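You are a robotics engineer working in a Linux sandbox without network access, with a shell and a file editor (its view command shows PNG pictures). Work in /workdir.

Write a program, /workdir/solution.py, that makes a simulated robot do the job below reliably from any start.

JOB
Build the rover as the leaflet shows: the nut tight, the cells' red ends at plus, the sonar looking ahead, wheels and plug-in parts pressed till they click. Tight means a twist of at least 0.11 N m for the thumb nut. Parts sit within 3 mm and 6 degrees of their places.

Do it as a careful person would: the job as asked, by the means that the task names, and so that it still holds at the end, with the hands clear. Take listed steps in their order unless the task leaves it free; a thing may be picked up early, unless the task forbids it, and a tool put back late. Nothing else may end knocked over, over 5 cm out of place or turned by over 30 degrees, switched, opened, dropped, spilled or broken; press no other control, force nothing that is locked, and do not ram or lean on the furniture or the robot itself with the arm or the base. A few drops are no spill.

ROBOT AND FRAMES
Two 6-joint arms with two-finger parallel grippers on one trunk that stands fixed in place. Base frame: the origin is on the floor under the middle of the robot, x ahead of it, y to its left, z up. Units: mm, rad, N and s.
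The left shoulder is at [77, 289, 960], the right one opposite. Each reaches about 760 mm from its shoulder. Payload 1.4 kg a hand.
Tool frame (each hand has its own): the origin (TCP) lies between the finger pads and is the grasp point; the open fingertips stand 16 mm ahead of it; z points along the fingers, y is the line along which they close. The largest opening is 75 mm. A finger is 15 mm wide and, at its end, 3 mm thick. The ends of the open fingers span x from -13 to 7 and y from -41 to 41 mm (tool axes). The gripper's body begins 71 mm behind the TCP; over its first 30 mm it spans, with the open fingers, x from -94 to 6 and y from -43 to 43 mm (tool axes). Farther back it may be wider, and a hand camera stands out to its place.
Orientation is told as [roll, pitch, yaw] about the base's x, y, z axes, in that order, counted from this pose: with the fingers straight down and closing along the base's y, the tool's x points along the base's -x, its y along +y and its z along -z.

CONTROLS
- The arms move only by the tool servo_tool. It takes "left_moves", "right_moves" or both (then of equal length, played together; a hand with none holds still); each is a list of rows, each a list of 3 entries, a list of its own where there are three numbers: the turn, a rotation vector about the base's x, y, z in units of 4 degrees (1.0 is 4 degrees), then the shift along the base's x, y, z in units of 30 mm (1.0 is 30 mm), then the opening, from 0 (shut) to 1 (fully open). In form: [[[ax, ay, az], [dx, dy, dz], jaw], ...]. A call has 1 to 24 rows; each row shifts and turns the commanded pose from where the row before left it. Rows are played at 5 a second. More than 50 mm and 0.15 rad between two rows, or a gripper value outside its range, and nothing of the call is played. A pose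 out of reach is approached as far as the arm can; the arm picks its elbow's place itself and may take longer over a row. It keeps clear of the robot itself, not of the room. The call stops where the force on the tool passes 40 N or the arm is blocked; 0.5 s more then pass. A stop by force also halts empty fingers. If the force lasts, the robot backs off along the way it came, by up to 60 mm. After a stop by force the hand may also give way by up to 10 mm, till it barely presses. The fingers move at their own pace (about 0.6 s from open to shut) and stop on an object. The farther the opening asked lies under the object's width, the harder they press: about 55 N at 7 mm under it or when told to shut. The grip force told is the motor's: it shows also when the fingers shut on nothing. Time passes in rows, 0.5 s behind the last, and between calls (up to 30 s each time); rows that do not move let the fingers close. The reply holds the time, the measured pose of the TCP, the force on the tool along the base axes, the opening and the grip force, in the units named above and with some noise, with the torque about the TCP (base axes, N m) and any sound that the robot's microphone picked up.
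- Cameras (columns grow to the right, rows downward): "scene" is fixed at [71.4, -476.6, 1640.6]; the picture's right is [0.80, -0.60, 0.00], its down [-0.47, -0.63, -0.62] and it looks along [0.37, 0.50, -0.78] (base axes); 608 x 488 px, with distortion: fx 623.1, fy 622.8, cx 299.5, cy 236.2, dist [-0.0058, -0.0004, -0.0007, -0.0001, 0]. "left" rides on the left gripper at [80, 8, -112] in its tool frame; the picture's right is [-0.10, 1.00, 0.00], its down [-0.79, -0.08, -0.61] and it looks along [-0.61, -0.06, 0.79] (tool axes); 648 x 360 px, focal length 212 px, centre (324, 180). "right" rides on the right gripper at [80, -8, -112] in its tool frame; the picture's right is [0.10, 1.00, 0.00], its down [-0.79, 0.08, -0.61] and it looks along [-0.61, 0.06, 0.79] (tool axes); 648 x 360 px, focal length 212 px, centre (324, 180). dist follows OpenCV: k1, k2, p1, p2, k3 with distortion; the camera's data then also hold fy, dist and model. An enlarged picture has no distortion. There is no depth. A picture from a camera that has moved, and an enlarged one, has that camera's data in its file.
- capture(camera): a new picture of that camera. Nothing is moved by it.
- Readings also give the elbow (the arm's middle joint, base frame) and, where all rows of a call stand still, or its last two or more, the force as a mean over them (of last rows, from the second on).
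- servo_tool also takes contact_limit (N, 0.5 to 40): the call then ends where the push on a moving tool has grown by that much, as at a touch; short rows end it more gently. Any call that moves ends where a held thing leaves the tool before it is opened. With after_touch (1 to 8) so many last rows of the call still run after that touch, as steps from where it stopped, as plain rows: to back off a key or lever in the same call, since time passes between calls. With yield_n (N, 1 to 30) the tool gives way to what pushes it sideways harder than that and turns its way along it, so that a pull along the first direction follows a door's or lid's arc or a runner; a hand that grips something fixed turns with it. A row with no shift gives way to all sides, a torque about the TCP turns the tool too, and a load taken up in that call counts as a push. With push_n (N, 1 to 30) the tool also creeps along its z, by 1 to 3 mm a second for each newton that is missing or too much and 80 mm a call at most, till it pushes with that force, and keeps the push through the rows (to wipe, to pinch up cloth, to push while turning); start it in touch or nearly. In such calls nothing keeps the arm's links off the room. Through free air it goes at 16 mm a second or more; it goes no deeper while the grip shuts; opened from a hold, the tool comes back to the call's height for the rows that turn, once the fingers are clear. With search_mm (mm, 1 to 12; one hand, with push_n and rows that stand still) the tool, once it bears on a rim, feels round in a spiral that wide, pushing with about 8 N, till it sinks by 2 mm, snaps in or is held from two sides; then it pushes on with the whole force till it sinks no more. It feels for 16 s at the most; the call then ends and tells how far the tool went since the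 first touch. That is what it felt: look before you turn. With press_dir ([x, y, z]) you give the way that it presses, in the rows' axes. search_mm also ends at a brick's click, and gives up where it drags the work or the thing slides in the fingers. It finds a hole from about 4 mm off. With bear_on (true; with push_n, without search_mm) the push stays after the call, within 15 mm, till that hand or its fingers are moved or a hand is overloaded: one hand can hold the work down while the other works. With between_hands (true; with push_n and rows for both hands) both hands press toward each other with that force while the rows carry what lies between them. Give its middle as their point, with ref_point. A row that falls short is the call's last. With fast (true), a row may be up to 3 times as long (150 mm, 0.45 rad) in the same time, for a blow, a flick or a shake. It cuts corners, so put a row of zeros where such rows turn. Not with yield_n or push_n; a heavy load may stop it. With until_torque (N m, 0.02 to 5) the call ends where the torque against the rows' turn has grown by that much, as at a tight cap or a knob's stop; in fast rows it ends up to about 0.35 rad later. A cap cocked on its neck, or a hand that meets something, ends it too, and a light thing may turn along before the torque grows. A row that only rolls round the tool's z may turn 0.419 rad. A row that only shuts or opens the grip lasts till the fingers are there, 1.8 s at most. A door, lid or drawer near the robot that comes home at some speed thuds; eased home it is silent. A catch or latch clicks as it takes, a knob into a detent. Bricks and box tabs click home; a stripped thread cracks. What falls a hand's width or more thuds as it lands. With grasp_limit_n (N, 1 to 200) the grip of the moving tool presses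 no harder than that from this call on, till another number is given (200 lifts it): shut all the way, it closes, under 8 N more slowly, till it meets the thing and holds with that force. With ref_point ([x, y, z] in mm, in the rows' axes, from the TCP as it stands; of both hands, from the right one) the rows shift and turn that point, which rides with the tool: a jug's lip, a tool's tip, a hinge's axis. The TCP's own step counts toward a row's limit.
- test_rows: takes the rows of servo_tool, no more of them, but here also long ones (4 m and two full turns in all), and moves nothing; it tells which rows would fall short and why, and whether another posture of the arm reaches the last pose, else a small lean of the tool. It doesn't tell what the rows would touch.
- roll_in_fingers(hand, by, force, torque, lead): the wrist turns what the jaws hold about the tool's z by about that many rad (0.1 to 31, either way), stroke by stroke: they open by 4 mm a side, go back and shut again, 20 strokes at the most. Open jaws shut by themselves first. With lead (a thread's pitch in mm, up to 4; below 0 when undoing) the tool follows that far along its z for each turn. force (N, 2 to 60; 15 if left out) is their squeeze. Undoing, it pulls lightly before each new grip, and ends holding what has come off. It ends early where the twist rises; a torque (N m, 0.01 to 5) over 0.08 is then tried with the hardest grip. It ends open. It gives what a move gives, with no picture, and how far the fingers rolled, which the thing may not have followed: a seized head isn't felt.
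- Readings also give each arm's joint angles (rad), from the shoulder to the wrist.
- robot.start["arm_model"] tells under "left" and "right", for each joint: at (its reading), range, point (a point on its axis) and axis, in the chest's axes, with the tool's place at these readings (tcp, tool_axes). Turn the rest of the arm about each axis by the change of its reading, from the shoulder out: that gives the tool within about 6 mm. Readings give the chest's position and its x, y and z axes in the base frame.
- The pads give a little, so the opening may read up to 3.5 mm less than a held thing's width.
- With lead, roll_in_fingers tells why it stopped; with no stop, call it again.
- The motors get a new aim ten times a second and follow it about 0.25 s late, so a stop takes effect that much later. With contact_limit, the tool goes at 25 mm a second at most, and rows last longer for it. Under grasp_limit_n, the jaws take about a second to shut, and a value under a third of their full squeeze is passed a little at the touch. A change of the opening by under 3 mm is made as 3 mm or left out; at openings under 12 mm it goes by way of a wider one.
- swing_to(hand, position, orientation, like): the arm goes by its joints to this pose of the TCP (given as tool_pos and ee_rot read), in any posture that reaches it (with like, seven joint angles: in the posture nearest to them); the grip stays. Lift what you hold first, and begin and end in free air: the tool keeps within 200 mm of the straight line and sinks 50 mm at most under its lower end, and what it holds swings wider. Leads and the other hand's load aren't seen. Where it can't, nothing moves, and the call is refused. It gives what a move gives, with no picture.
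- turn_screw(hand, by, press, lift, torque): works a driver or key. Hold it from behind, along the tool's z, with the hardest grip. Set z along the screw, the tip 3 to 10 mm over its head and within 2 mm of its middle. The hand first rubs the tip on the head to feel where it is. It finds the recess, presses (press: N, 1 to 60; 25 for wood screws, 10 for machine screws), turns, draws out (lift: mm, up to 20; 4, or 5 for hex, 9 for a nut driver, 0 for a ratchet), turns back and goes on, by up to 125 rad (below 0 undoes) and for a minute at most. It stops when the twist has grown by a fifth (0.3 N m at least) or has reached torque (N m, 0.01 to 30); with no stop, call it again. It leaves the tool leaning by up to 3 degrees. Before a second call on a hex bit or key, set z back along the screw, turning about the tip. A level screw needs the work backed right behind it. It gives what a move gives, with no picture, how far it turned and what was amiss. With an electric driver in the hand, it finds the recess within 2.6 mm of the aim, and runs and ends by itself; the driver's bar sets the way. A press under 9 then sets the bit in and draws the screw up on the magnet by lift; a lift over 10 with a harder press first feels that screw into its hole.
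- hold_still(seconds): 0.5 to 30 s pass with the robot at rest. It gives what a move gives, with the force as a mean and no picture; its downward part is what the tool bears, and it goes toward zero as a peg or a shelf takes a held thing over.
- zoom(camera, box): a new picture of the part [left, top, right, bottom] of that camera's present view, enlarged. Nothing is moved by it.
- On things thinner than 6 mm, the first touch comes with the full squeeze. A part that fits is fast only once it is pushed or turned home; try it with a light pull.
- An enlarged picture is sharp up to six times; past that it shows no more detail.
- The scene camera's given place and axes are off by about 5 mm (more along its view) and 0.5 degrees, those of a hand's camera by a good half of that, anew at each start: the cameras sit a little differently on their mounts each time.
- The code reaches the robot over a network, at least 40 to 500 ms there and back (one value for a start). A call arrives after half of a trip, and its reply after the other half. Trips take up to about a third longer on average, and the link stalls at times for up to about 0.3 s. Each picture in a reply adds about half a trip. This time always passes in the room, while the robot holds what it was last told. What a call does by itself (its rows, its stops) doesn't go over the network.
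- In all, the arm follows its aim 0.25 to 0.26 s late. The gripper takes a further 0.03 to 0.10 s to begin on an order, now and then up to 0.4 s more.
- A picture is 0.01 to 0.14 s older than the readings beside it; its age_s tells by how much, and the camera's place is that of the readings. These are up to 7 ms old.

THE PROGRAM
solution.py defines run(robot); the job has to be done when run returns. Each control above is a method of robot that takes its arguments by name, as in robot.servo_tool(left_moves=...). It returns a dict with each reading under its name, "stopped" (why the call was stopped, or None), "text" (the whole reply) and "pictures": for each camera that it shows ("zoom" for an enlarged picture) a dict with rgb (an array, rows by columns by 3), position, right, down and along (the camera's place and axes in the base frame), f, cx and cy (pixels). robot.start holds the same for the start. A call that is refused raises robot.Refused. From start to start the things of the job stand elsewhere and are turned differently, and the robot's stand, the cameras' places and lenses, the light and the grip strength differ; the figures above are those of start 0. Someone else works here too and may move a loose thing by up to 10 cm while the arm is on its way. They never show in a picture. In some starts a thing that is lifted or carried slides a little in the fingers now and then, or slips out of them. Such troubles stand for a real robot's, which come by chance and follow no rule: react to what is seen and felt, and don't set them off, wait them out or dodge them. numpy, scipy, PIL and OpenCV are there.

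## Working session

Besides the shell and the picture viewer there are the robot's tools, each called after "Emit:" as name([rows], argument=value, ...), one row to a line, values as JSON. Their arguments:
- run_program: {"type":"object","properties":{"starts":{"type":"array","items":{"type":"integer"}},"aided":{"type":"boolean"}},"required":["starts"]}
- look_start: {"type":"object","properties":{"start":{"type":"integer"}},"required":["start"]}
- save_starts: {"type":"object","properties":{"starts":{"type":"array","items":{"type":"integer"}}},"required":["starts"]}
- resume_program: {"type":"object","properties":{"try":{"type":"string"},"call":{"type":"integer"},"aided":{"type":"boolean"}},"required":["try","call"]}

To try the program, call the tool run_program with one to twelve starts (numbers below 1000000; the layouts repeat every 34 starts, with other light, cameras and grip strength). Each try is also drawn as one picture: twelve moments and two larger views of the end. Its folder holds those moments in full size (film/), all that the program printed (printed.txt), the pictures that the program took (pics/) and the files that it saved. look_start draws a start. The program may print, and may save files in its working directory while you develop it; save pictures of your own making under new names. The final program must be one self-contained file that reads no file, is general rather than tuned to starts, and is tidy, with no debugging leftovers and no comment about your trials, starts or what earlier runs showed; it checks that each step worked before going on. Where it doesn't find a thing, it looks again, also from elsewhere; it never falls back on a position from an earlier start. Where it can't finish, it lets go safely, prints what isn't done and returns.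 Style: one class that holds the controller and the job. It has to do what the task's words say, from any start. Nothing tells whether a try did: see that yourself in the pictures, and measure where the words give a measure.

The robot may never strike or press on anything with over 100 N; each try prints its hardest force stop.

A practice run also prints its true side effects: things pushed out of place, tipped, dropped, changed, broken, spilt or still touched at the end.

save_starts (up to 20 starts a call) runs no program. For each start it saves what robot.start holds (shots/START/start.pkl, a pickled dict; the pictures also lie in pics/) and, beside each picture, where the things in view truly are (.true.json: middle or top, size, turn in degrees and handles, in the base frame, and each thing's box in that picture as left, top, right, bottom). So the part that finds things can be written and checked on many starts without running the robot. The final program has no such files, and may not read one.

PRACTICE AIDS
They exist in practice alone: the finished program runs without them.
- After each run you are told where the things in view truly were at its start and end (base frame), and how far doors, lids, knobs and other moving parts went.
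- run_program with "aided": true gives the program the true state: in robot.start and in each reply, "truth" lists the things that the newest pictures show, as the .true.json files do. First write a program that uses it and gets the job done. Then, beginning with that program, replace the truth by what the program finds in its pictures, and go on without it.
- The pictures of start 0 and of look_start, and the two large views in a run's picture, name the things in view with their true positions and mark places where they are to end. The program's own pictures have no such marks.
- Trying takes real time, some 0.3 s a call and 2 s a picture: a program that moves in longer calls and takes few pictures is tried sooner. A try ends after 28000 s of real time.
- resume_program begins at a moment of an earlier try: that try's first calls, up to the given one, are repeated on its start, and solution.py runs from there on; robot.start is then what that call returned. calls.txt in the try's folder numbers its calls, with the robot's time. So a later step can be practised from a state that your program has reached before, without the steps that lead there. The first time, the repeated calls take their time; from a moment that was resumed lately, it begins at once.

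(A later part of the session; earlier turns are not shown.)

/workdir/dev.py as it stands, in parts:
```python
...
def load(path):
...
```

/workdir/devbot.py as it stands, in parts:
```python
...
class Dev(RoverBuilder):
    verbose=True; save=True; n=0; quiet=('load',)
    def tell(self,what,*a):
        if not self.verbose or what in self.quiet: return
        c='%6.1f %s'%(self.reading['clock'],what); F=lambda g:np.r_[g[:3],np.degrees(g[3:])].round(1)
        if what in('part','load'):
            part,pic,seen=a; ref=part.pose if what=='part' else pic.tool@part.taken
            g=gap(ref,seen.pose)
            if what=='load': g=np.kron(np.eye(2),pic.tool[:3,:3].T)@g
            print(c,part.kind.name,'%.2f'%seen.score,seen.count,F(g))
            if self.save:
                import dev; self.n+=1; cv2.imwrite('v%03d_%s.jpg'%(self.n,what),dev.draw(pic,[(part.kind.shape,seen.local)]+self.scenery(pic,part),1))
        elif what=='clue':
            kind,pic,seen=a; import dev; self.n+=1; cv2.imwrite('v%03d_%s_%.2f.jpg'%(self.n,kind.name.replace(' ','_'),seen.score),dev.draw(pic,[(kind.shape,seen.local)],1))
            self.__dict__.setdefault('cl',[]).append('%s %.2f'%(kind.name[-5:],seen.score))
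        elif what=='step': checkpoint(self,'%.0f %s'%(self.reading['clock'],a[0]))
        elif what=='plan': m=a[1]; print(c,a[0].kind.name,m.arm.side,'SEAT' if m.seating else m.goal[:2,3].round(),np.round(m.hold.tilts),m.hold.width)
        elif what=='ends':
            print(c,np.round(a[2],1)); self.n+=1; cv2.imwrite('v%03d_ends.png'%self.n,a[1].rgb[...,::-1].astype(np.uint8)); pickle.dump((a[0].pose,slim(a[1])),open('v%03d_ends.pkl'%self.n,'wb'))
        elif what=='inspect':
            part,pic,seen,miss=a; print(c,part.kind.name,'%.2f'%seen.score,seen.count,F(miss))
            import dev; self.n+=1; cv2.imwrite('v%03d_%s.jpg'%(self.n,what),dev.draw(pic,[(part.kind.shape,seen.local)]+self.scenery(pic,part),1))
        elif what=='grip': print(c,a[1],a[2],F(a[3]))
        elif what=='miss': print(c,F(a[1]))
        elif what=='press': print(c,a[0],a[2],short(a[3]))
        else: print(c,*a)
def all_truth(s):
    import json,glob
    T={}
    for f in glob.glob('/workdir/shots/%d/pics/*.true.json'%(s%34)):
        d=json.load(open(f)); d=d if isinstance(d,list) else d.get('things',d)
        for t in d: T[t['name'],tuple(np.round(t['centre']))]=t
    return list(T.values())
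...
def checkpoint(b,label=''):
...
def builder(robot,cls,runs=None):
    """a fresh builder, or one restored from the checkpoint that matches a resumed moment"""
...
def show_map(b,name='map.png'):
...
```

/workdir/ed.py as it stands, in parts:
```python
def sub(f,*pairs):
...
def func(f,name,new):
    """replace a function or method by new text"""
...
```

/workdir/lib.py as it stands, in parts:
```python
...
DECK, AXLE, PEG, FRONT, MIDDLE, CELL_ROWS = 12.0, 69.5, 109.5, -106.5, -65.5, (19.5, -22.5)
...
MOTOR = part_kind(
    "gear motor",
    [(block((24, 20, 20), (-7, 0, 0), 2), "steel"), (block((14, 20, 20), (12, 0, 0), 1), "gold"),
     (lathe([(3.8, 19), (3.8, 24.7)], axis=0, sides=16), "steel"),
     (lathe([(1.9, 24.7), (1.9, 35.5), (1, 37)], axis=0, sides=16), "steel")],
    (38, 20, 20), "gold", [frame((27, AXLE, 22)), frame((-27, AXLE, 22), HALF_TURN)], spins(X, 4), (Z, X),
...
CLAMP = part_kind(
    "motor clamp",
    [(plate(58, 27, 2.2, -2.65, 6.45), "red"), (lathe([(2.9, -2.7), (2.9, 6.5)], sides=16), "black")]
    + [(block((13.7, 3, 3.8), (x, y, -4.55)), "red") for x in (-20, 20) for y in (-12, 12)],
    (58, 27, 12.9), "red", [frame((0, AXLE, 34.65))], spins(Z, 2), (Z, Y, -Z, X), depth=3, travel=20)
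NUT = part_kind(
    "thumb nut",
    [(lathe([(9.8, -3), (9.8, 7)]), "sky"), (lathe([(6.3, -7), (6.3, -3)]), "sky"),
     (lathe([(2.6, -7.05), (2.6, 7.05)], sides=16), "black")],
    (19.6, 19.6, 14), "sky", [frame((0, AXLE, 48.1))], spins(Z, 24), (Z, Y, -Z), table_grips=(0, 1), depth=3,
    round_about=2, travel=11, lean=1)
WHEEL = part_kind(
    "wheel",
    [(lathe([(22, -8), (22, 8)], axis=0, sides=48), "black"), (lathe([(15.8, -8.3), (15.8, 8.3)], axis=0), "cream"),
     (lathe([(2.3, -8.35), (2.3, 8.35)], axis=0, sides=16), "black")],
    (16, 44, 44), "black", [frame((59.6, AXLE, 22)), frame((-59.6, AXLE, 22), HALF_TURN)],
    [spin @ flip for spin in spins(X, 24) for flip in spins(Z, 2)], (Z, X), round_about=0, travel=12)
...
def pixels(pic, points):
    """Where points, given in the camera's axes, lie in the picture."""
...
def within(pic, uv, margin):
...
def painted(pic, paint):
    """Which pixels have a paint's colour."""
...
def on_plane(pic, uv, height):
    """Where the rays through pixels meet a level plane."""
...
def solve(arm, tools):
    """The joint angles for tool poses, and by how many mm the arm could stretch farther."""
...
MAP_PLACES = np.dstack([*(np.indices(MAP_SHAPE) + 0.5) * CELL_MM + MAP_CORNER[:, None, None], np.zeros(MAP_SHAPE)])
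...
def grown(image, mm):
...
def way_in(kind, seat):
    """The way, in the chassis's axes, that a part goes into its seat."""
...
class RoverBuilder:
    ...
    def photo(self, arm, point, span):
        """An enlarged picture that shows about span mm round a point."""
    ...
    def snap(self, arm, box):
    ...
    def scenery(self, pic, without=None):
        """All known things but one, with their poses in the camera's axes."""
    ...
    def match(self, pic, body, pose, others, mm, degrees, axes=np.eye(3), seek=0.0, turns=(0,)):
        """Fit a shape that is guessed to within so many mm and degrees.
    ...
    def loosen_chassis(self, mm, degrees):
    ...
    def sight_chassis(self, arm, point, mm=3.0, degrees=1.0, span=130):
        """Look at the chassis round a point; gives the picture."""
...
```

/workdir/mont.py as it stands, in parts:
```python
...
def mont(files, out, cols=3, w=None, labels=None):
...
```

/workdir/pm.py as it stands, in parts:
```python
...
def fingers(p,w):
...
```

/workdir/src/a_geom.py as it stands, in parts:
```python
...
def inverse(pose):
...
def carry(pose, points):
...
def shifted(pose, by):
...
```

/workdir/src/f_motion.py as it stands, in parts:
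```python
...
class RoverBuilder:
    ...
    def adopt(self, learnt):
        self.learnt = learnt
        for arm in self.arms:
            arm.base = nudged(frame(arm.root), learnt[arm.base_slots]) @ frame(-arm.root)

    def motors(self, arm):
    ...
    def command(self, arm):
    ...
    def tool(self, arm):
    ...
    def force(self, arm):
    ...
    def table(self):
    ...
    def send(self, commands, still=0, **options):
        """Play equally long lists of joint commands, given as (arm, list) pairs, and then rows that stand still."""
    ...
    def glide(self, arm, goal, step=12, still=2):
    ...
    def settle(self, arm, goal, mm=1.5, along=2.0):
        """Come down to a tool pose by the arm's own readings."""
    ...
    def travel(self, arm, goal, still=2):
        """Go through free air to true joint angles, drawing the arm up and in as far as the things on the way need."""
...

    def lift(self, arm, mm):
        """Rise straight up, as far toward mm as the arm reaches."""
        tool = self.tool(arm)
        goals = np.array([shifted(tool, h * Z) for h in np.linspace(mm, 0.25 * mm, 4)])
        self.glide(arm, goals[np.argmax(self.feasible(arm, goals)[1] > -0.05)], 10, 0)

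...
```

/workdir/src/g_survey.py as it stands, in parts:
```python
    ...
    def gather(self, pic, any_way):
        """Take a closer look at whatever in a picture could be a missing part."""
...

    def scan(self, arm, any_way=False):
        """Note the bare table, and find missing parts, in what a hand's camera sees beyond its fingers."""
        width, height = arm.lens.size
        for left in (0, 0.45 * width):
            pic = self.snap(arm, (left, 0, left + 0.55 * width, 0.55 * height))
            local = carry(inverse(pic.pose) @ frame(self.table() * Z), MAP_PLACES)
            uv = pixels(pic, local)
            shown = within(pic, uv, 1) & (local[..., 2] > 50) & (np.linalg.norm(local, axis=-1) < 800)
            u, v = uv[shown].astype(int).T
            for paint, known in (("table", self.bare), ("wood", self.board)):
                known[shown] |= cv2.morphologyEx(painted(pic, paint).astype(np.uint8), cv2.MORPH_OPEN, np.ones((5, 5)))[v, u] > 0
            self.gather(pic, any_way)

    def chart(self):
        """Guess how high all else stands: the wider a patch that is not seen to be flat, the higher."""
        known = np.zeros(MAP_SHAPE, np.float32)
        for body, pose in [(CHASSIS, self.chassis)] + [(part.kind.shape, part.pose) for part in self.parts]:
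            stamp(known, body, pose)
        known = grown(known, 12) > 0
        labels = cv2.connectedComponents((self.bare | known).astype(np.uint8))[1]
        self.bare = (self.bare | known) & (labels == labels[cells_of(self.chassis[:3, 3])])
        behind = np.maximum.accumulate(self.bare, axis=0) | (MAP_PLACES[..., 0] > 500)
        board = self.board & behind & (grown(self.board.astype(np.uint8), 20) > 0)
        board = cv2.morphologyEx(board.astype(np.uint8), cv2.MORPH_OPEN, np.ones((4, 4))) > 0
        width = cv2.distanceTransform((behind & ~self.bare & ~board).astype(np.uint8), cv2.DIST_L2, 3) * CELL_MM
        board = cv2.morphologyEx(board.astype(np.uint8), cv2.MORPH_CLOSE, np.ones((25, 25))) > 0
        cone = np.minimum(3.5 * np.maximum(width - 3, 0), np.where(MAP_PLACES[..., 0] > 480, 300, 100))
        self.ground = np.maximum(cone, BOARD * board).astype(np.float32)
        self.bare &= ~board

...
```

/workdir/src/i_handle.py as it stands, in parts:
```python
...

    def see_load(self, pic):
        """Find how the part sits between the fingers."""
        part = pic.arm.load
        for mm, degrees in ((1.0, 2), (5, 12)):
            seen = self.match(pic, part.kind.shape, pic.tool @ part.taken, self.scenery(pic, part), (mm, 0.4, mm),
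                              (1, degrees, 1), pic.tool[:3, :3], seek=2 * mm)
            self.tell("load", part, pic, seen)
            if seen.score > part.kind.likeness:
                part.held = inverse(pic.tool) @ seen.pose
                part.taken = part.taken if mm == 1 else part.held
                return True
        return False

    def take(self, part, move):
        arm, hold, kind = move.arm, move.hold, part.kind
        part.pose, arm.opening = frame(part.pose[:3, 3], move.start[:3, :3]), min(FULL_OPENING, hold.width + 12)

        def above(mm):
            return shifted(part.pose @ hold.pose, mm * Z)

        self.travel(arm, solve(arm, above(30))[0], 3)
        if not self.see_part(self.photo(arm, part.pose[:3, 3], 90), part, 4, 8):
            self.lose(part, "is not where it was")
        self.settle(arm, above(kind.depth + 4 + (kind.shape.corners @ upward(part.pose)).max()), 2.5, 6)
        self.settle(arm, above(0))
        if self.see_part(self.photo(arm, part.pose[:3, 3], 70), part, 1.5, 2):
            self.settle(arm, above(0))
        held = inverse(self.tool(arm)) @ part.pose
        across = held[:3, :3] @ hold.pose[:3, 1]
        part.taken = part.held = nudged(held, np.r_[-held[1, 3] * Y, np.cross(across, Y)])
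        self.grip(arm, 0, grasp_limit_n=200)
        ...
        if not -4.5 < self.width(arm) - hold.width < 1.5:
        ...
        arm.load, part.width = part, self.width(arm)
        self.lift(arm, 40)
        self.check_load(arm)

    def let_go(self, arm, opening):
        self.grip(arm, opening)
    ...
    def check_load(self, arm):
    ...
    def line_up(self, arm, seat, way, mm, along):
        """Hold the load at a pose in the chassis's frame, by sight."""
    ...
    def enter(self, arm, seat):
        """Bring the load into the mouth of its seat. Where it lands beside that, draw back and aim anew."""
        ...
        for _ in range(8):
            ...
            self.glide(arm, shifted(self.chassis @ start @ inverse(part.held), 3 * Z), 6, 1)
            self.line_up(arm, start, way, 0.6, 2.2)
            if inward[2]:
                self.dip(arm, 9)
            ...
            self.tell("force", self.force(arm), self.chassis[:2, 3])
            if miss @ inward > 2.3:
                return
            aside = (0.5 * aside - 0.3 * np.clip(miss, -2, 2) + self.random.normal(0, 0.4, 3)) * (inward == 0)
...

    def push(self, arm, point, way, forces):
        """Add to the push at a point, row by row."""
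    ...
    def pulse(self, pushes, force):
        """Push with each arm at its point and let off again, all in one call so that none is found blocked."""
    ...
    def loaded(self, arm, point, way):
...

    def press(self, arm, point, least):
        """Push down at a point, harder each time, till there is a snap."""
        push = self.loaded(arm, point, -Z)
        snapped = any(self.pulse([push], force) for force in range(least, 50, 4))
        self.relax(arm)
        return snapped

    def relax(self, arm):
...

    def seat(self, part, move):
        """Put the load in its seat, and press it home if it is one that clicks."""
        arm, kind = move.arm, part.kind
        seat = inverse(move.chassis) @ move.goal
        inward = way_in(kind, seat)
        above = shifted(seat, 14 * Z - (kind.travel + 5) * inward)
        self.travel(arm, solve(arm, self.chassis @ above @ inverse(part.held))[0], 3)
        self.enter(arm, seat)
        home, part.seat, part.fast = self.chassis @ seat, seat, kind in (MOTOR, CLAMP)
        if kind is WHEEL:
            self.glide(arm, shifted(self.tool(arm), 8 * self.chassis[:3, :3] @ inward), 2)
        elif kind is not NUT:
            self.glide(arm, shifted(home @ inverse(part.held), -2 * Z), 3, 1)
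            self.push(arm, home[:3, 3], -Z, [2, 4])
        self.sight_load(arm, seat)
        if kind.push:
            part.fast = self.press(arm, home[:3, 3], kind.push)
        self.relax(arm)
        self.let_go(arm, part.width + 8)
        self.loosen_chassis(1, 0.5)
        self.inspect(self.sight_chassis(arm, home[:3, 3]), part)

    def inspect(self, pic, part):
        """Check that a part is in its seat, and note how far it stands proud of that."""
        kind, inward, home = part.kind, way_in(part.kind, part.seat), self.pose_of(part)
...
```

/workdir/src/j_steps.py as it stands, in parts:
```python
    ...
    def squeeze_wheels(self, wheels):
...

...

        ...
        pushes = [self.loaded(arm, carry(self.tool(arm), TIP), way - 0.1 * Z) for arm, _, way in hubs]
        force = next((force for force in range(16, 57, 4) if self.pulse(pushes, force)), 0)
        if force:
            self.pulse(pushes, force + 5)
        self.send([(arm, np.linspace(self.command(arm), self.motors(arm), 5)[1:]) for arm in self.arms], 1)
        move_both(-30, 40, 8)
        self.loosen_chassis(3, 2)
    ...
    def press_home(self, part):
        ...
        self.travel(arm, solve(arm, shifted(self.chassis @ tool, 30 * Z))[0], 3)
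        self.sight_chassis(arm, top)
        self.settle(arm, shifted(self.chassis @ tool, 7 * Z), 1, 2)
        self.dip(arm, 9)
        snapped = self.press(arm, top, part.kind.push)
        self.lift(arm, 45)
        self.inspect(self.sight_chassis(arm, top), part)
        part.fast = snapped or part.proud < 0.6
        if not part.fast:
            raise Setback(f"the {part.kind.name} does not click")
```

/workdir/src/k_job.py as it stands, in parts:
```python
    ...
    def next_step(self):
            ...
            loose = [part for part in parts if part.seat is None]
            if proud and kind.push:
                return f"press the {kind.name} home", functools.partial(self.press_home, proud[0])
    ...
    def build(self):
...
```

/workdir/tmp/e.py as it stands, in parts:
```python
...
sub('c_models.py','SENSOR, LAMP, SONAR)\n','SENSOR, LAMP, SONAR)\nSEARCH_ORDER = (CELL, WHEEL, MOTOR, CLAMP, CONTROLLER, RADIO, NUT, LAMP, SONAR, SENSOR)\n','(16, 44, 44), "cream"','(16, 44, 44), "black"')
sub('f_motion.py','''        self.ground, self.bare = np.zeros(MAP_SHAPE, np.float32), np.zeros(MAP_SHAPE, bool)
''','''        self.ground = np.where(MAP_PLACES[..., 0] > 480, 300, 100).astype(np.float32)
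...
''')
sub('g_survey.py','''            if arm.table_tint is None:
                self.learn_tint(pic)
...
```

```bash
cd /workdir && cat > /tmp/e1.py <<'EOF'
import sys; sys.path.insert(0,'/workdir')
from ed import *
func('g_survey.py','scan','''
    def scan(self, arm, any_way=False):
        """Note the bare table and the wheel rest, and find missing parts, in what a camera sees beyond its fingers."""
        (width, height), places = arm.lens.size, MAP_PLACES + self.table() * Z
        for left in (0, 0.45 * width):
            pic = self.snap(arm, (left, 0, left + 0.55 * width, 0.55 * height))
            local = carry(inverse(pic.pose), places)
            uv = pixels(pic, local)
            shown = within(pic, uv, 1) & (local[..., 2] > 50) & (np.linalg.norm(local, axis=-1) < 800)
            on_deck = carry(inverse(self.chassis), on_plane(pic, uv[shown], self.table() + DECK / 2))
            shown[shown] = (np.abs(on_deck[:, :2]) > (62, 135)).any(axis=1)
            u, v = uv[shown].astype(int).T
            for paint, known in (("table", self.bare), ("wood", self.board)):
                known[shown] |= cv2.morphologyEx(painted(pic, paint).astype(np.uint8), cv2.MORPH_OPEN, np.ones((5, 5)))[v, u] > 0
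            self.gather(pic, any_way)
''')
sub('g_survey.py','''        known = grown(known, 12) > 0
''','''        known = grown(known, 16) > 0
''')
func('i_handle.py','see_load','''
    def see_load(self, pic):
        """Find how the part sits between the fingers: as it was taken, unless it has clearly slid since."""
        part = pic.arm.load

        def sought(mm, degrees):
            return self.match(pic, part.kind.shape, pic.tool @ part.taken, self.scenery(pic, part), (mm, 0.4, mm),
                              (1, degrees, 1), pic.tool[:3, :3], seek=2 * mm)

        seen = sought(1.0, 2)
        if seen.score < 0.8 and (slid := sought(5, 12)).score > max(seen.score + 0.12, part.kind.likeness):
            seen, part.taken = slid, inverse(pic.tool) @ slid.pose
        self.tell("load", part, pic, seen)
        if seen.score > 0.7 * part.kind.likeness:
            part.held = inverse(pic.tool) @ seen.pose
        return seen.score > 0.7 * part.kind.likeness

    def eye_load(self, arm):
        self.check_load(arm)
        return self.see_load(self.photo(arm, carry(self.tool(arm), arm.load.held[:3, 3]), 50 + arm.load.kind.size.max()))
''')
sub('i_handle.py','''        self.lift(arm, 40)
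        self.check_load(arm)
''','''        self.lift(arm, 40, 2)
        self.eye_load(arm)
        part.taken = part.held
''','''        self.check_load(arm)
        self.see_load(self.photo(arm, carry(self.tool(arm), part.held[:3, 3]), 70))
''','''        self.eye_load(arm)
''','''            self.line_up(arm, start, way, 0.6, 2.2)
''','''            if not self.line_up(arm, start, way, 0.6, 2.2):
                continue
''','''            if miss @ inward > 2.3:
''','''            if miss @ inward > 2.3 and np.linalg.norm(np.cross(miss, inward)) < 2.5:
''')
sub('f_motion.py','def lift(self, arm, mm):','def lift(self, arm, mm, still=0):','> -0.05)], 10, 0)','> -0.05)], 10, still)')
func('i_handle.py','pulse','''
    def bear(self, pushes, start, end):
        """Take the force of each push from start to end; gives whether there was a snap."""
        ramp = np.linspace(start, end, int(abs(end - start) / 3) + 2)[1:]
        self.heard = ""
        self.send([(push.arm, push.base + np.outer(ramp, push.per_newton)) for push in pushes], 2)
        self.tell("bear", end, self.heard, [round(np.linalg.norm(self.force(push.arm))) for push in pushes])
        return "snap" in self.heard

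    def bear_till_snap(self, pushes, least):
        """Push harder step by step; gives the force at the snap, or zero."""
        forces = [4, *range(least, 46, 3)]
        return next((end for start, end in zip(forces, forces[1:]) if self.bear(pushes, start, end)), 0)
''')
func('i_handle.py','press','''
    def press(self, arm, point, least):
        """Push down at a point till there is a snap."""
        snapped = self.bear_till_snap([self.loaded(arm, point, -Z)], least) > 0
        self.relax(arm)
        return snapped
''')
func('i_handle.py','relax','''
    def relax(self, *arms):
        """Take the push off the hands, leaving them where they are."""
        self.send([(arm, np.linspace(self.command(arm), self.motors(arm), 7)[1:]) for arm in arms], 1)
''')
func('i_handle.py','seat','''
    def seat(self, part, move):
        """Put the load in its seat, and press it home if it is one that clicks."""
        arm, kind = move.arm, part.kind
        seat = inverse(move.chassis) @ move.goal
        inward = way_in(kind, seat)
        above = shifted(seat, 14 * Z - (kind.travel + 5) * inward)
        self.travel(arm, solve(arm, self.chassis @ above @ inverse(part.held))[0], 3)
        self.enter(arm, seat)
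        home, part.seat = self.chassis @ seat, seat
        if kind is WHEEL:
            self.glide(arm, shifted(self.tool(arm), 8 * self.chassis[:3, :3] @ inward), 2)
        elif kind is not NUT:
            self.glide(arm, shifted(home @ inverse(part.held), -2 * Z), 3, 1)
            self.push(arm, home[:3, 3], -Z, [2, 4])
        if kind.push:
            part.fast = self.press(arm, home[:3, 3], kind.push)
        self.relax(arm)
        self.let_go(arm, part.width + 8)
        self.loosen_chassis(1, 0.5)
        self.inspect(self.sight_chassis(arm, home[:3, 3]), part)
        if kind in (MOTOR, CLAMP):
            part.fast = part.proud < 1.5
''')
sub('j_steps.py','''        force = next((force for force in range(16, 57, 4) if self.pulse(pushes, force)), 0)
        if force:
            self.pulse(pushes, force + 5)
        self.send([(arm, np.linspace(self.command(arm), self.motors(arm), 5)[1:]) for arm in self.arms], 1)
''','''        force = self.bear_till_snap(pushes, 16)
        if force:
            self.bear(pushes, force, force + 4)
        self.relax(*self.arms)
''','''        self.sight_chassis(arm, top)
        self.settle(arm, shifted(self.chassis @ tool, 7 * Z), 1, 2)
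''','''        self.inspect(self.sight_chassis(arm, top), part)
        self.settle(arm, shifted(self.chassis @ tool, (4 + max(0, part.proud)) * Z), 1, 2)
''','''part.kind.push)
        self.lift(arm, 45)''','''part.kind.push or 6)
        self.lift(arm, 45)''')
sub('k_job.py','''        for arm in self.arms:
            self.relax(arm)
''','''        self.relax(*self.arms)
''','if proud and kind.push:','if proud and kind not in (NUT, WHEEL):')
EOF
python3 /tmp/e1.py && python3 build.py && cat > solution.py <<'EOF'
import sys; sys.path.insert(0,'/workdir')
from devbot import *
@guarded
def run(robot):
    b,fresh=builder(robot,Dev); b.heard=''
    b.build()
EOF
python3 - <<'EOF'
s=open('/workdir/devbot.py').read()
s=s.replace("""    def tell(self,what,*a):
        if not self.verbose or what in self.quiet: return
""","""    def tell(self,what,*a):
        import io
        out=io.StringIO()
        with contextlib.redirect_stdout(out): self.tell2(what,*a)
        with open('log.txt','a') as f: f.write(out.getvalue())
    def halted(self,arms):
        self.tell('halted',self.reading['stopped'],[self.force(a) for a in arms]); super().halted(arms)
    def recover(self):
        self.tell('recover'); super().recover()
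    def note(self,reply):
        super().note(reply)
        if reply.get('heard'): self.tell('heard',reply['heard'])
    def chart(self):
        super().chart(); show_map(self)
    def tell2(self,what,*a):
""")
s=s.replace("elif what=='step': checkpoint(self,'%.0f %s'%(self.reading['clock'],a[0]))","elif what=='step': checkpoint(self,'%.0f %s'%(self.reading['clock'],a[0]))")
s=s.replace("            if self.save:\n","            if self.save and (what=='part' or seen.score<0.55):\n")
s=s.replace("cv2.imwrite('v%03d_%s.jpg'%(self.n,what),dev","cv2.imwrite('v%04d_%s.jpg'%(self.reading['clock'],what),dev")
open('/workdir/devbot.py','w').write(s)
EOF
python3 -c "import devbot"
```

```text
(no output)
```

Emit:
run_program(starts=[0])

```text
start 0: the program ran to its end; ended at 1622 s after 959 calls; force stops 0; side effects: none; picture: runs/044_start0/film.png
truly, at the start (base frame, mm): rover chassis middle [507.0, 52.0, 766.0], turned -86.0 degrees; gear motor middle [324.0, 139.0, 750.0], turned -94.0 degrees; gear motor middle [442.0, -109.0, 750.0], turned -83.0 degrees; motor clamp middle [496.0, 405.0, 746.0], turned 164.0 degrees; rover wheel middle [604.0, 314.0, 768.0], turned 172.0 degrees; round cell middle [556.0, 280.0, 755.0], turned -98.0 degrees; line sensor middle [515.0, -271.0, 747.0], turned 39.0 degrees; rover wheel middle [592.0, 235.0, 768.0], turned 172.0 degrees; round cell middle [517.0, 286.0, 755.0], turned -98.0 degrees; line sensor middle [657.0, -219.0, 747.0], turned -36.0 degrees; thumb nut middle [552.0, 157.0, 747.0], turned 19.0 degrees; rover controller middle [457.0, -218.0, 748.0], turned -76.0 degrees; radio module middle [442.0, -38.0, 748.0], turned 40.0 degrees; sonar module middle [510.0, -75.0, 750.0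], turned 175.0 degrees; tail lamp middle [593.0, -98.0, 748.0], turned -86.0 degrees; wheel rest middle [563.0, 279.0, 747.0], turned -98.0 degrees
truly, at the end (base frame, mm): rover chassis middle [420.0, 86.0, 766.0], turned -88.0 degrees; gear motor middle [488.0, 124.0, 762.0], turned -87.0 degrees; gear motor middle [490.0, 53.0, 762.0], turned -90.0 degrees; motor clamp middle [489.0, 89.0, 774.0], turned 91.0 degrees; rover wheel middle [604.0, 314.0, 768.0], turned 172.0 degrees; round cell middle [556.0, 280.0, 755.0], turned -98.0 degrees; line sensor middle [515.0, -271.0, 747.0], turned 39.0 degrees; rover wheel middle [592.0, 235.0, 768.0], turned 172.0 degrees; round cell middle [517.0, 286.0, 755.0], turned -98.0 degrees; line sensor middle [657.0, -219.0, 747.0], turned -36.0 degrees; thumb nut middle [463.0, 95.0, 759.0], turned 39.0 degrees; rover controller middle [457.0, -218.0, 748.0], turned -76.0 degrees; radio module middle [360.0, -76.0, 748.0], turned 30.0 degrees; sonar module middle [510.0, -75.0, 750.0], turned 175.0 degrees; tail lamp middle [593.0, -98.0, 748.0], turned -86.0 degrees; small propeller middle [355.0, 645.0, 746.0], turned -86.0 degrees
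Setback (mount the thumb nut): the thumb nut is not in its seat.
Setback (find the thumb nut): a thumb nut is nowhere to be seen.
Setback (find the thumb nut): a thumb nut is nowhere to be seen.
Setback (find the thumb nut): a thumb nut is nowhere to be seen.
Setback (find the thumb nut): a thumb nut is nowhere to be seen.
Setback (find the thumb nut): a thumb nut is nowhere to be seen.
Setback (find the thumb nut): a thumb nut is nowhere to be seen.
Not done: find the thumb nut, and what follows that in the leaflet.
```

```bash
cd /workdir; grep -v "^ *[0-9.]* load" runs/044_start0/log.txt | head -120
```

```text
CK 0 0 find the parts
CK 94 141 bring the chassis within reach
 141.4 station [420.  80.] -89.99999999999999 ['radio', 'gear motor']
 153.2 part radio 0.77 390 [ 2.1 -1.9  0.8 -0.   0.2 -0.4]
 161.8 part radio 0.55 402 [-1.6  3.7  0.5 -0.4  0.4  0.5]
 172.8 grip 24.0 23.4 [-0.7  0.  -0.5  0.   0.3 -0. ]
 192.5 part radio 0.81 406 [ 1.6 -1.3 -0.4  0.1 -0.2 -0.4]
 205.2 part gear motor 0.58 700 [ 2.4  0.1 -0.6  0.4 -0.4  0.2]
 209.7 part gear motor 0.67 700 [-0.2 -1.2 -0.3  0.4 -0.  -0.3]
 214.8 grip 20.0 19.4 [-0.4  0.   0.1 -0.   0.5  0. ]
 235.8 part gear motor 0.59 700 [-1.3  1.5  0.7  0.2 -0.2 -0.3]
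CK 157 263 mount the gear motor
 263.2 plan gear motor left SEAT [6. 6.] 20.0
 268.3 part gear motor 0.67 700 [-1.2 -0.3 -1.  -0.   0.3 -0.1]
 274.9 part gear motor 0.69 699 [-0.5 -0.  -0.9  0.1  0.   0. ]
 279.8 grip 20.0 19.1 [ 0.5  0.   0.6 -0.   0.5 -0. ]
 287.7 miss [-2.2 -2.7 18.1 -0.2  0.2 -0. ]
 291.1 miss [-1.5 -3.2  1.4 -0.5  0.2 -0.2]
 294.5 miss [ 1.9  2.   1.2  0.6 -0.5 -0.2]
 297.9 miss [ 1.5 -0.1  1.   0.1 -0.3 -0.2]
 301.4 miss [ 0.4 -0.9  0.9 -0.3  0.1 -0.3]
 305.0 miss [ 0.4  0.3  0.7  0.4 -0.1  0.1]
 310.0 miss [-0.2 -0.1 -5.3 -0.5  0.8 -0.4]
 310.0 force [0.4 0.7 4.9] [419.52  82.32]
 320.4 inspect gear motor 0.60 700 [-0.9 -0.1  1.3 -0.1 -0.1 -0.1]
CK 190 320 mount the gear motor
 320.4 plan gear motor left SEAT [18. 18.] 20.0
 326.1 part gear motor 0.46 632 [ 3.1 -1.2  0.3 -0.1  0.1 -0. ]
 332.9 part gear motor 0.62 614 [-1.8 -2.4  0.2 -0.1  0.  -0.4]
 340.2 grip 20.0 19.4 [-2.6  0.  -2.3 -0.   0.4  0. ]
 347.8 miss [-4.9 -0.8 16.2 -0.1  0.6 -0.2]
 350.2 miss [ 1.  -5.2  2.  -0.3  0.7 -0.2]
 353.0 miss [1.1 0.  1.9 0.8 1.  0.1]
 355.8 miss [-1.  -1.2 -1.3  0.5  1.5 -0.2]
 358.6 miss [-0.4 -0.4 -1.3  0.6  1.4  0.1]
 362.9 miss [-0.9 -0.3 -3.6 -0.1  2.  -0.1]
 362.9 force [-2.4  0.9  4.4] [420.28  83.76]
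 373.1 inspect gear motor 0.63 574 [-1.1 -0.   0.7 -0.4  0.6  0.5]
CK 222 373 mount the motor clamp
 373.1 plan motor clamp left SEAT [0. 0.] 27.0
 379.7 part motor clamp 0.94 382 [ 4.4 -1.1  0.1  0.  -0.  -0.6]
 386.1 part motor clamp 0.87 380 [-0.5  2.5 -0.3 -0.   0.3  0.3]
 391.0 grip 27.0 26.3 [-0.5  0.  -0.   0.  -0.1 -0. ]
 399.4 miss [ 7.4 -2.7 15.  -0.1 -0.  -0.7]
 401.6 miss [-1.2  0.5  3.3  0.1  0.1  0.1]
 404.5 miss [-1.   0.5  1.2  0.1 -0.1 -0. ]
 407.2 miss [-0.2 -0.4  0.8 -0.3 -0.3 -0. ]
 411.4 miss [-1.1 -1.9 -1.1 -1.   0.  -0.3]
 411.4 force [ 1.6 -1.1  8.1] [420.21  83.03]
 417.6 miss [-0.6 -0.3  0.6 -0.3 -0.1 -0.2]
 420.4 miss [ 0.9  1.4  0.   0.4 -0.6  0.1]
 423.2 miss [-0.5 -0.1 -0.1 -0.  -0.1  0.1]
 427.4 miss [ -0.2  -0.6 -10.9  -1.2   0.4  -0.3]
 427.4 force [-0.8 -0.3  1.3] [418.02  82.91]
 437.4 inspect motor clamp 0.95 320 [-0.2 -0.3 -0.7  0.8 -0.6 -0.2]
CK 262 437 mount the thumb nut
 437.4 plan thumb nut left SEAT [0. 0.] 19.6
 442.1 part thumb nut 0.85 179 [-0.6 -7.  -0.1  0.2 -0.2  1.8]
 448.5 part thumb nut 0.70 179 [ 1.4  3.9  1.1 -0.2 -0.1  0.1]
 453.5 grip 19.6 18.4 [ 0.8  0.  -0.3 -0.  -1.2 -0. ]
 463.5 miss [ 0.9 -0.9 13.  -0.2 -0.  -0.1]
 466.3 miss [ 0.3 -1.   1.8 -0.5  0.1 -0. ]
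 469.4 miss [-0.5 -2.6 -1.7 -0.5  0.5  0. ]
 472.5 miss [-0.6 -2.5 -2.  -0.5  0.4  0. ]
 475.2 miss [-0.5  1.5  0.2  0.4  0.4  0. ]
 478.1 miss [-2.5 -3.4 -1.7 -0.5  0.8  0. ]
 480.9 miss [-1.1 -1.1 -0.5 -0.3  0.5  0. ]
 483.6 miss [ 0.1  1.  -0.4  0.1  0.1  0.1]
 486.4 miss [ 0.5 -0.6 -0.8 -0.2 -0.   0.1]
 490.8 miss [-0.3 -3.2 -3.4 -1.1  0.6  0.1]
 490.8 force [ 3.  -1.4  7.7] [420.63  84.23]
 497.0 miss [-0.   0.3 -2.2 -0.4  0.4  0. ]
 499.8 miss [-2.6 -2.7 -3.  -0.6  0.4  0. ]
 502.6 miss [-1.8 -1.3 -0.6 -0.6  0.1 -0. ]
 505.3 miss [-1.6 -2.2 -3.8 -0.6  0.4  0. ]
 508.1 miss [ 0.8  2.8 -1.7  0.4 -0.5 -0. ]
 510.9 miss [-0.3  0.2 -2.5 -0.4 -0.3 -0. ]
 515.2 miss [-1.3 -2.  -3.5 -1.1  0.   0. ]
 515.2 force [ 1.2 -0.5  7. ] [420.2   84.65]
 522.0 inspect thumb nut 0.00 0 [ 8.  -5.2  1.4 -1.7 -2.1 -0.9]
 522.0 recover
CK 320 528 find the thumb nut
 701.7 recover
CK 428 716 find the thumb nut
 882.8 recover
CK 533 892 find the thumb nut
1074.6 recover
CK 642 1084 find the thumb nut
1258.5 recover
CK 750 1267 find the thumb nut
1424.1 recover
CK 852 1433 find the thumb nut
```

View /workdir/runs/044_start0/film.png

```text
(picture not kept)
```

```bash
cd /workdir && grep -n "zoom" runs/044_start0/calls.txt | awk -F'[ :]+' '{print}' | sed -n '95,135p' | cut -c1-90; ls runs/044_start0/pics | sed -n '1,3p;200,203p'; grep " load" runs/044_start0/log.txt | grep nut
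```

```text
280:280 469.8 s zoom
282:282 472.9 s zoom
284:284 475.6 s zoom
286:286 478.4 s zoom
288:288 481.2 s zoom
290:290 483.9 s zoom
292:292 486.9 s zoom
295:295 491.1 s zoom
299:299 497.4 s zoom
301:301 500.1 s zoom
303:303 502.9 s zoom
305:305 505.8 s zoom
307:307 508.4 s zoom
309:309 511.2 s zoom
312:312 515.6 s zoom
316:316 522.3 s zoom
320:320 528.7 s zoom
323:323 533.0 s zoom
324:324 533.6 s zoom
327:327 538.8 s zoom
328:328 539.3 s zoom
331:331 543.9 s zoom
332:332 544.5 s zoom
335:335 548.9 s zoom
336:336 549.5 s zoom
339:339 554.5 s zoom
340:340 555.1 s zoom
343:343 559.5 s zoom
344:344 560.0 s zoom
347:347 565.4 s zoom
348:348 566.0 s zoom
354:354 579.7 s zoom
355:355 580.3 s zoom
361:361 595.4 s zoom
362:362 595.9 s zoom
367:367 609.1 s zoom
368:368 609.6 s zoom
373:373 620.0 s zoom
374:374 620.6 s zoom
379:379 629.2 s zoom
380:380 629.7 s zoom
000_left.json
000_left.png
000_right.json
291_zoom.png
294_zoom.json
294_zoom.png
297_zoom.json
 456.0 load thumb nut 0.56 177 [-1.  -0.4  1.2 -0.1 -0.2 -0.1]
 463.5 load thumb nut 0.58 168 [-0.8 -0.1  1.3  0.1  0.6  0. ]
 466.3 load thumb nut 0.67 168 [-0.6 -0.1  1.1  0.1  0.8  0. ]
 469.4 load thumb nut 0.66 170 [-0.3 -0.   0.7 -0.   0.4 -0. ]
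 472.5 load thumb nut 0.72 170 [-0.3 -0.1  0.7  0.   0.5  0. ]
 475.2 load thumb nut 0.71 161 [-0.7 -0.1  1.4 -0.   0.7  0. ]
 478.1 load thumb nut 0.69 162 [-0.2 -0.1  0.5 -0.   0.7  0. ]
 480.9 load thumb nut 0.69 161 [-0.5 -0.1  1.2 -0.2  0.7  0. ]
 483.6 load thumb nut 0.73 162 [-0.7 -0.1  1.4 -0.1  0.8 -0. ]
 486.4 load thumb nut 0.69 165 [-0.6 -0.1  1.4 -0.1  0.7 -0. ]
 490.8 load thumb nut 0.73 160 [-0.1 -0.1  0.5 -0.2  0.6 -0. ]
 497.0 load thumb nut 0.69 161 [-0.7 -0.1  1.4 -0.5  0.7 -0. ]
 499.8 load thumb nut 0.69 166 [-0.2 -0.1  0.6  0.   0.5 -0. ]
 502.6 load thumb nut 0.72 167 [-0.5 -0.1  1.1 -0.   0.7 -0. ]
 505.3 load thumb nut 0.72 162 [-0.1 -0.1  0.5 -0.3  0.5 -0. ]
 508.1 load thumb nut 0.66 165 [-0.7 -0.1  1.4 -0.1  0.5 -0. ]
 510.9 load thumb nut 0.68 165 [-0.6 -0.1  1.3 -0.2  0.7  0. ]
 515.2 load thumb nut 0.70 164 [-0.1 -0.1  0.5  0.1  0.5 -0. ]
```

```bash
cd /workdir && ls runs/044_start0/pics/*.png | sed -n '88,104p' | xargs -n1 basename | tr '\n' ' '; p=runs/044_start0/pics; python3 mont.py tmp/m.png 2 640 $p/291_zoom.png $p/294_zoom.png $p/311_zoom.png $p/315_zoom.png
```

```text
251_zoom.png 254_zoom.png 260_zoom.png 264_zoom.png 268_zoom.png 272_zoom.png 275_zoom.png 278_zoom.png 280_zoom.png 282_zoom.png 285_zoom.png 289_zoom.png 291_zoom.png 294_zoom.png 297_zoom.png 303_zoom.png 306_zoom.png 
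```

View /workdir/tmp/m.png

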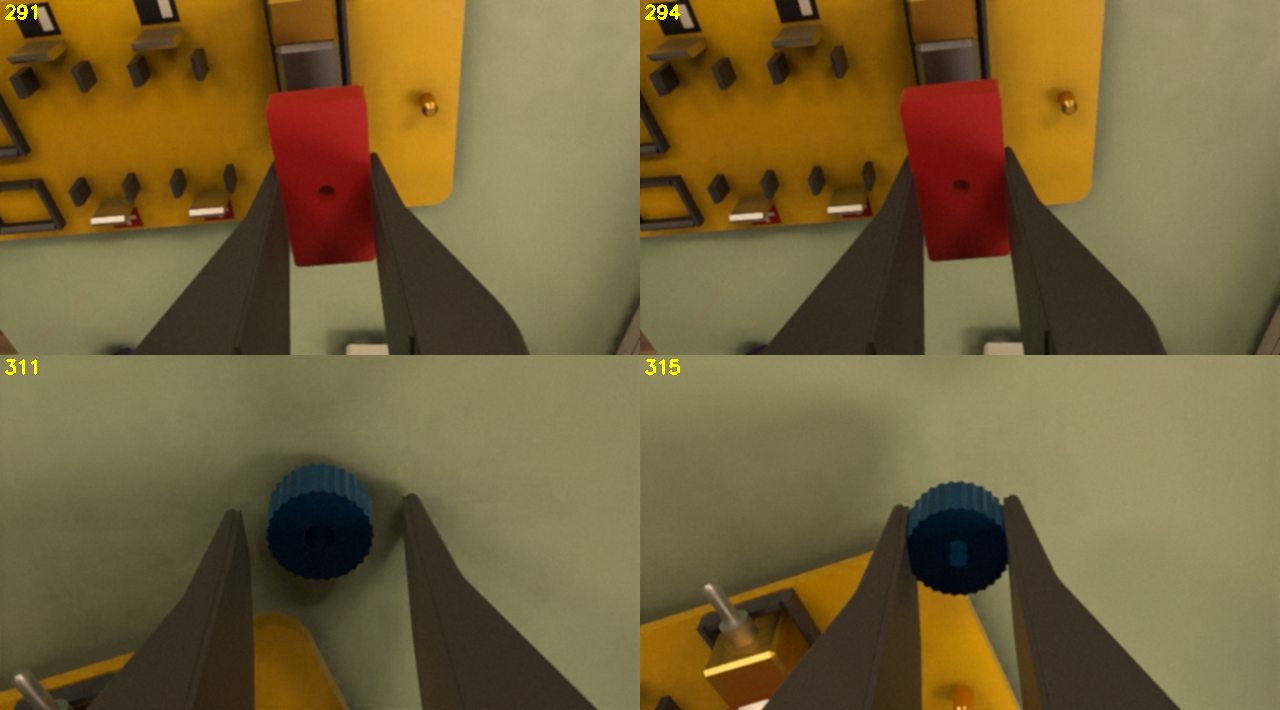

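```bash
cd /workdir && cat > at.py <<'EOF'
"""python3 at.py RUN cols width clock... : montage of the zooms taken nearest to these clocks -> tmp/m.png"""
import sys,glob,re,numpy as np
from mont import mont
def zooms(run):
    d=glob.glob('/workdir/runs/%s*'%run)[0]
    T=[float(l.split()[1]) for l in open(d+'/calls.txt') if 'zoom' in l]
    F=sorted(glob.glob(d+'/pics/*_zoom.png'),key=lambda f:int(f.split('/')[-1].split('_')[0]))
    return np.array(T[len(T)-len(F):]),F
if __name__=='__main__':
    T,F=zooms(sys.argv[1]); k=[np.abs(T-float(c)-0.3).argmin() for c in sys.argv[4:]]
    mont([F[i] for i in k],'/workdir/tmp/m.png',int(sys.argv[2]),int(sys.argv[3]),['%.0f'%T[i] for i in k])
EOF
python3 at.py 044 2 640 486.4 490.8 515.2 522
```

```text
(no output)
```

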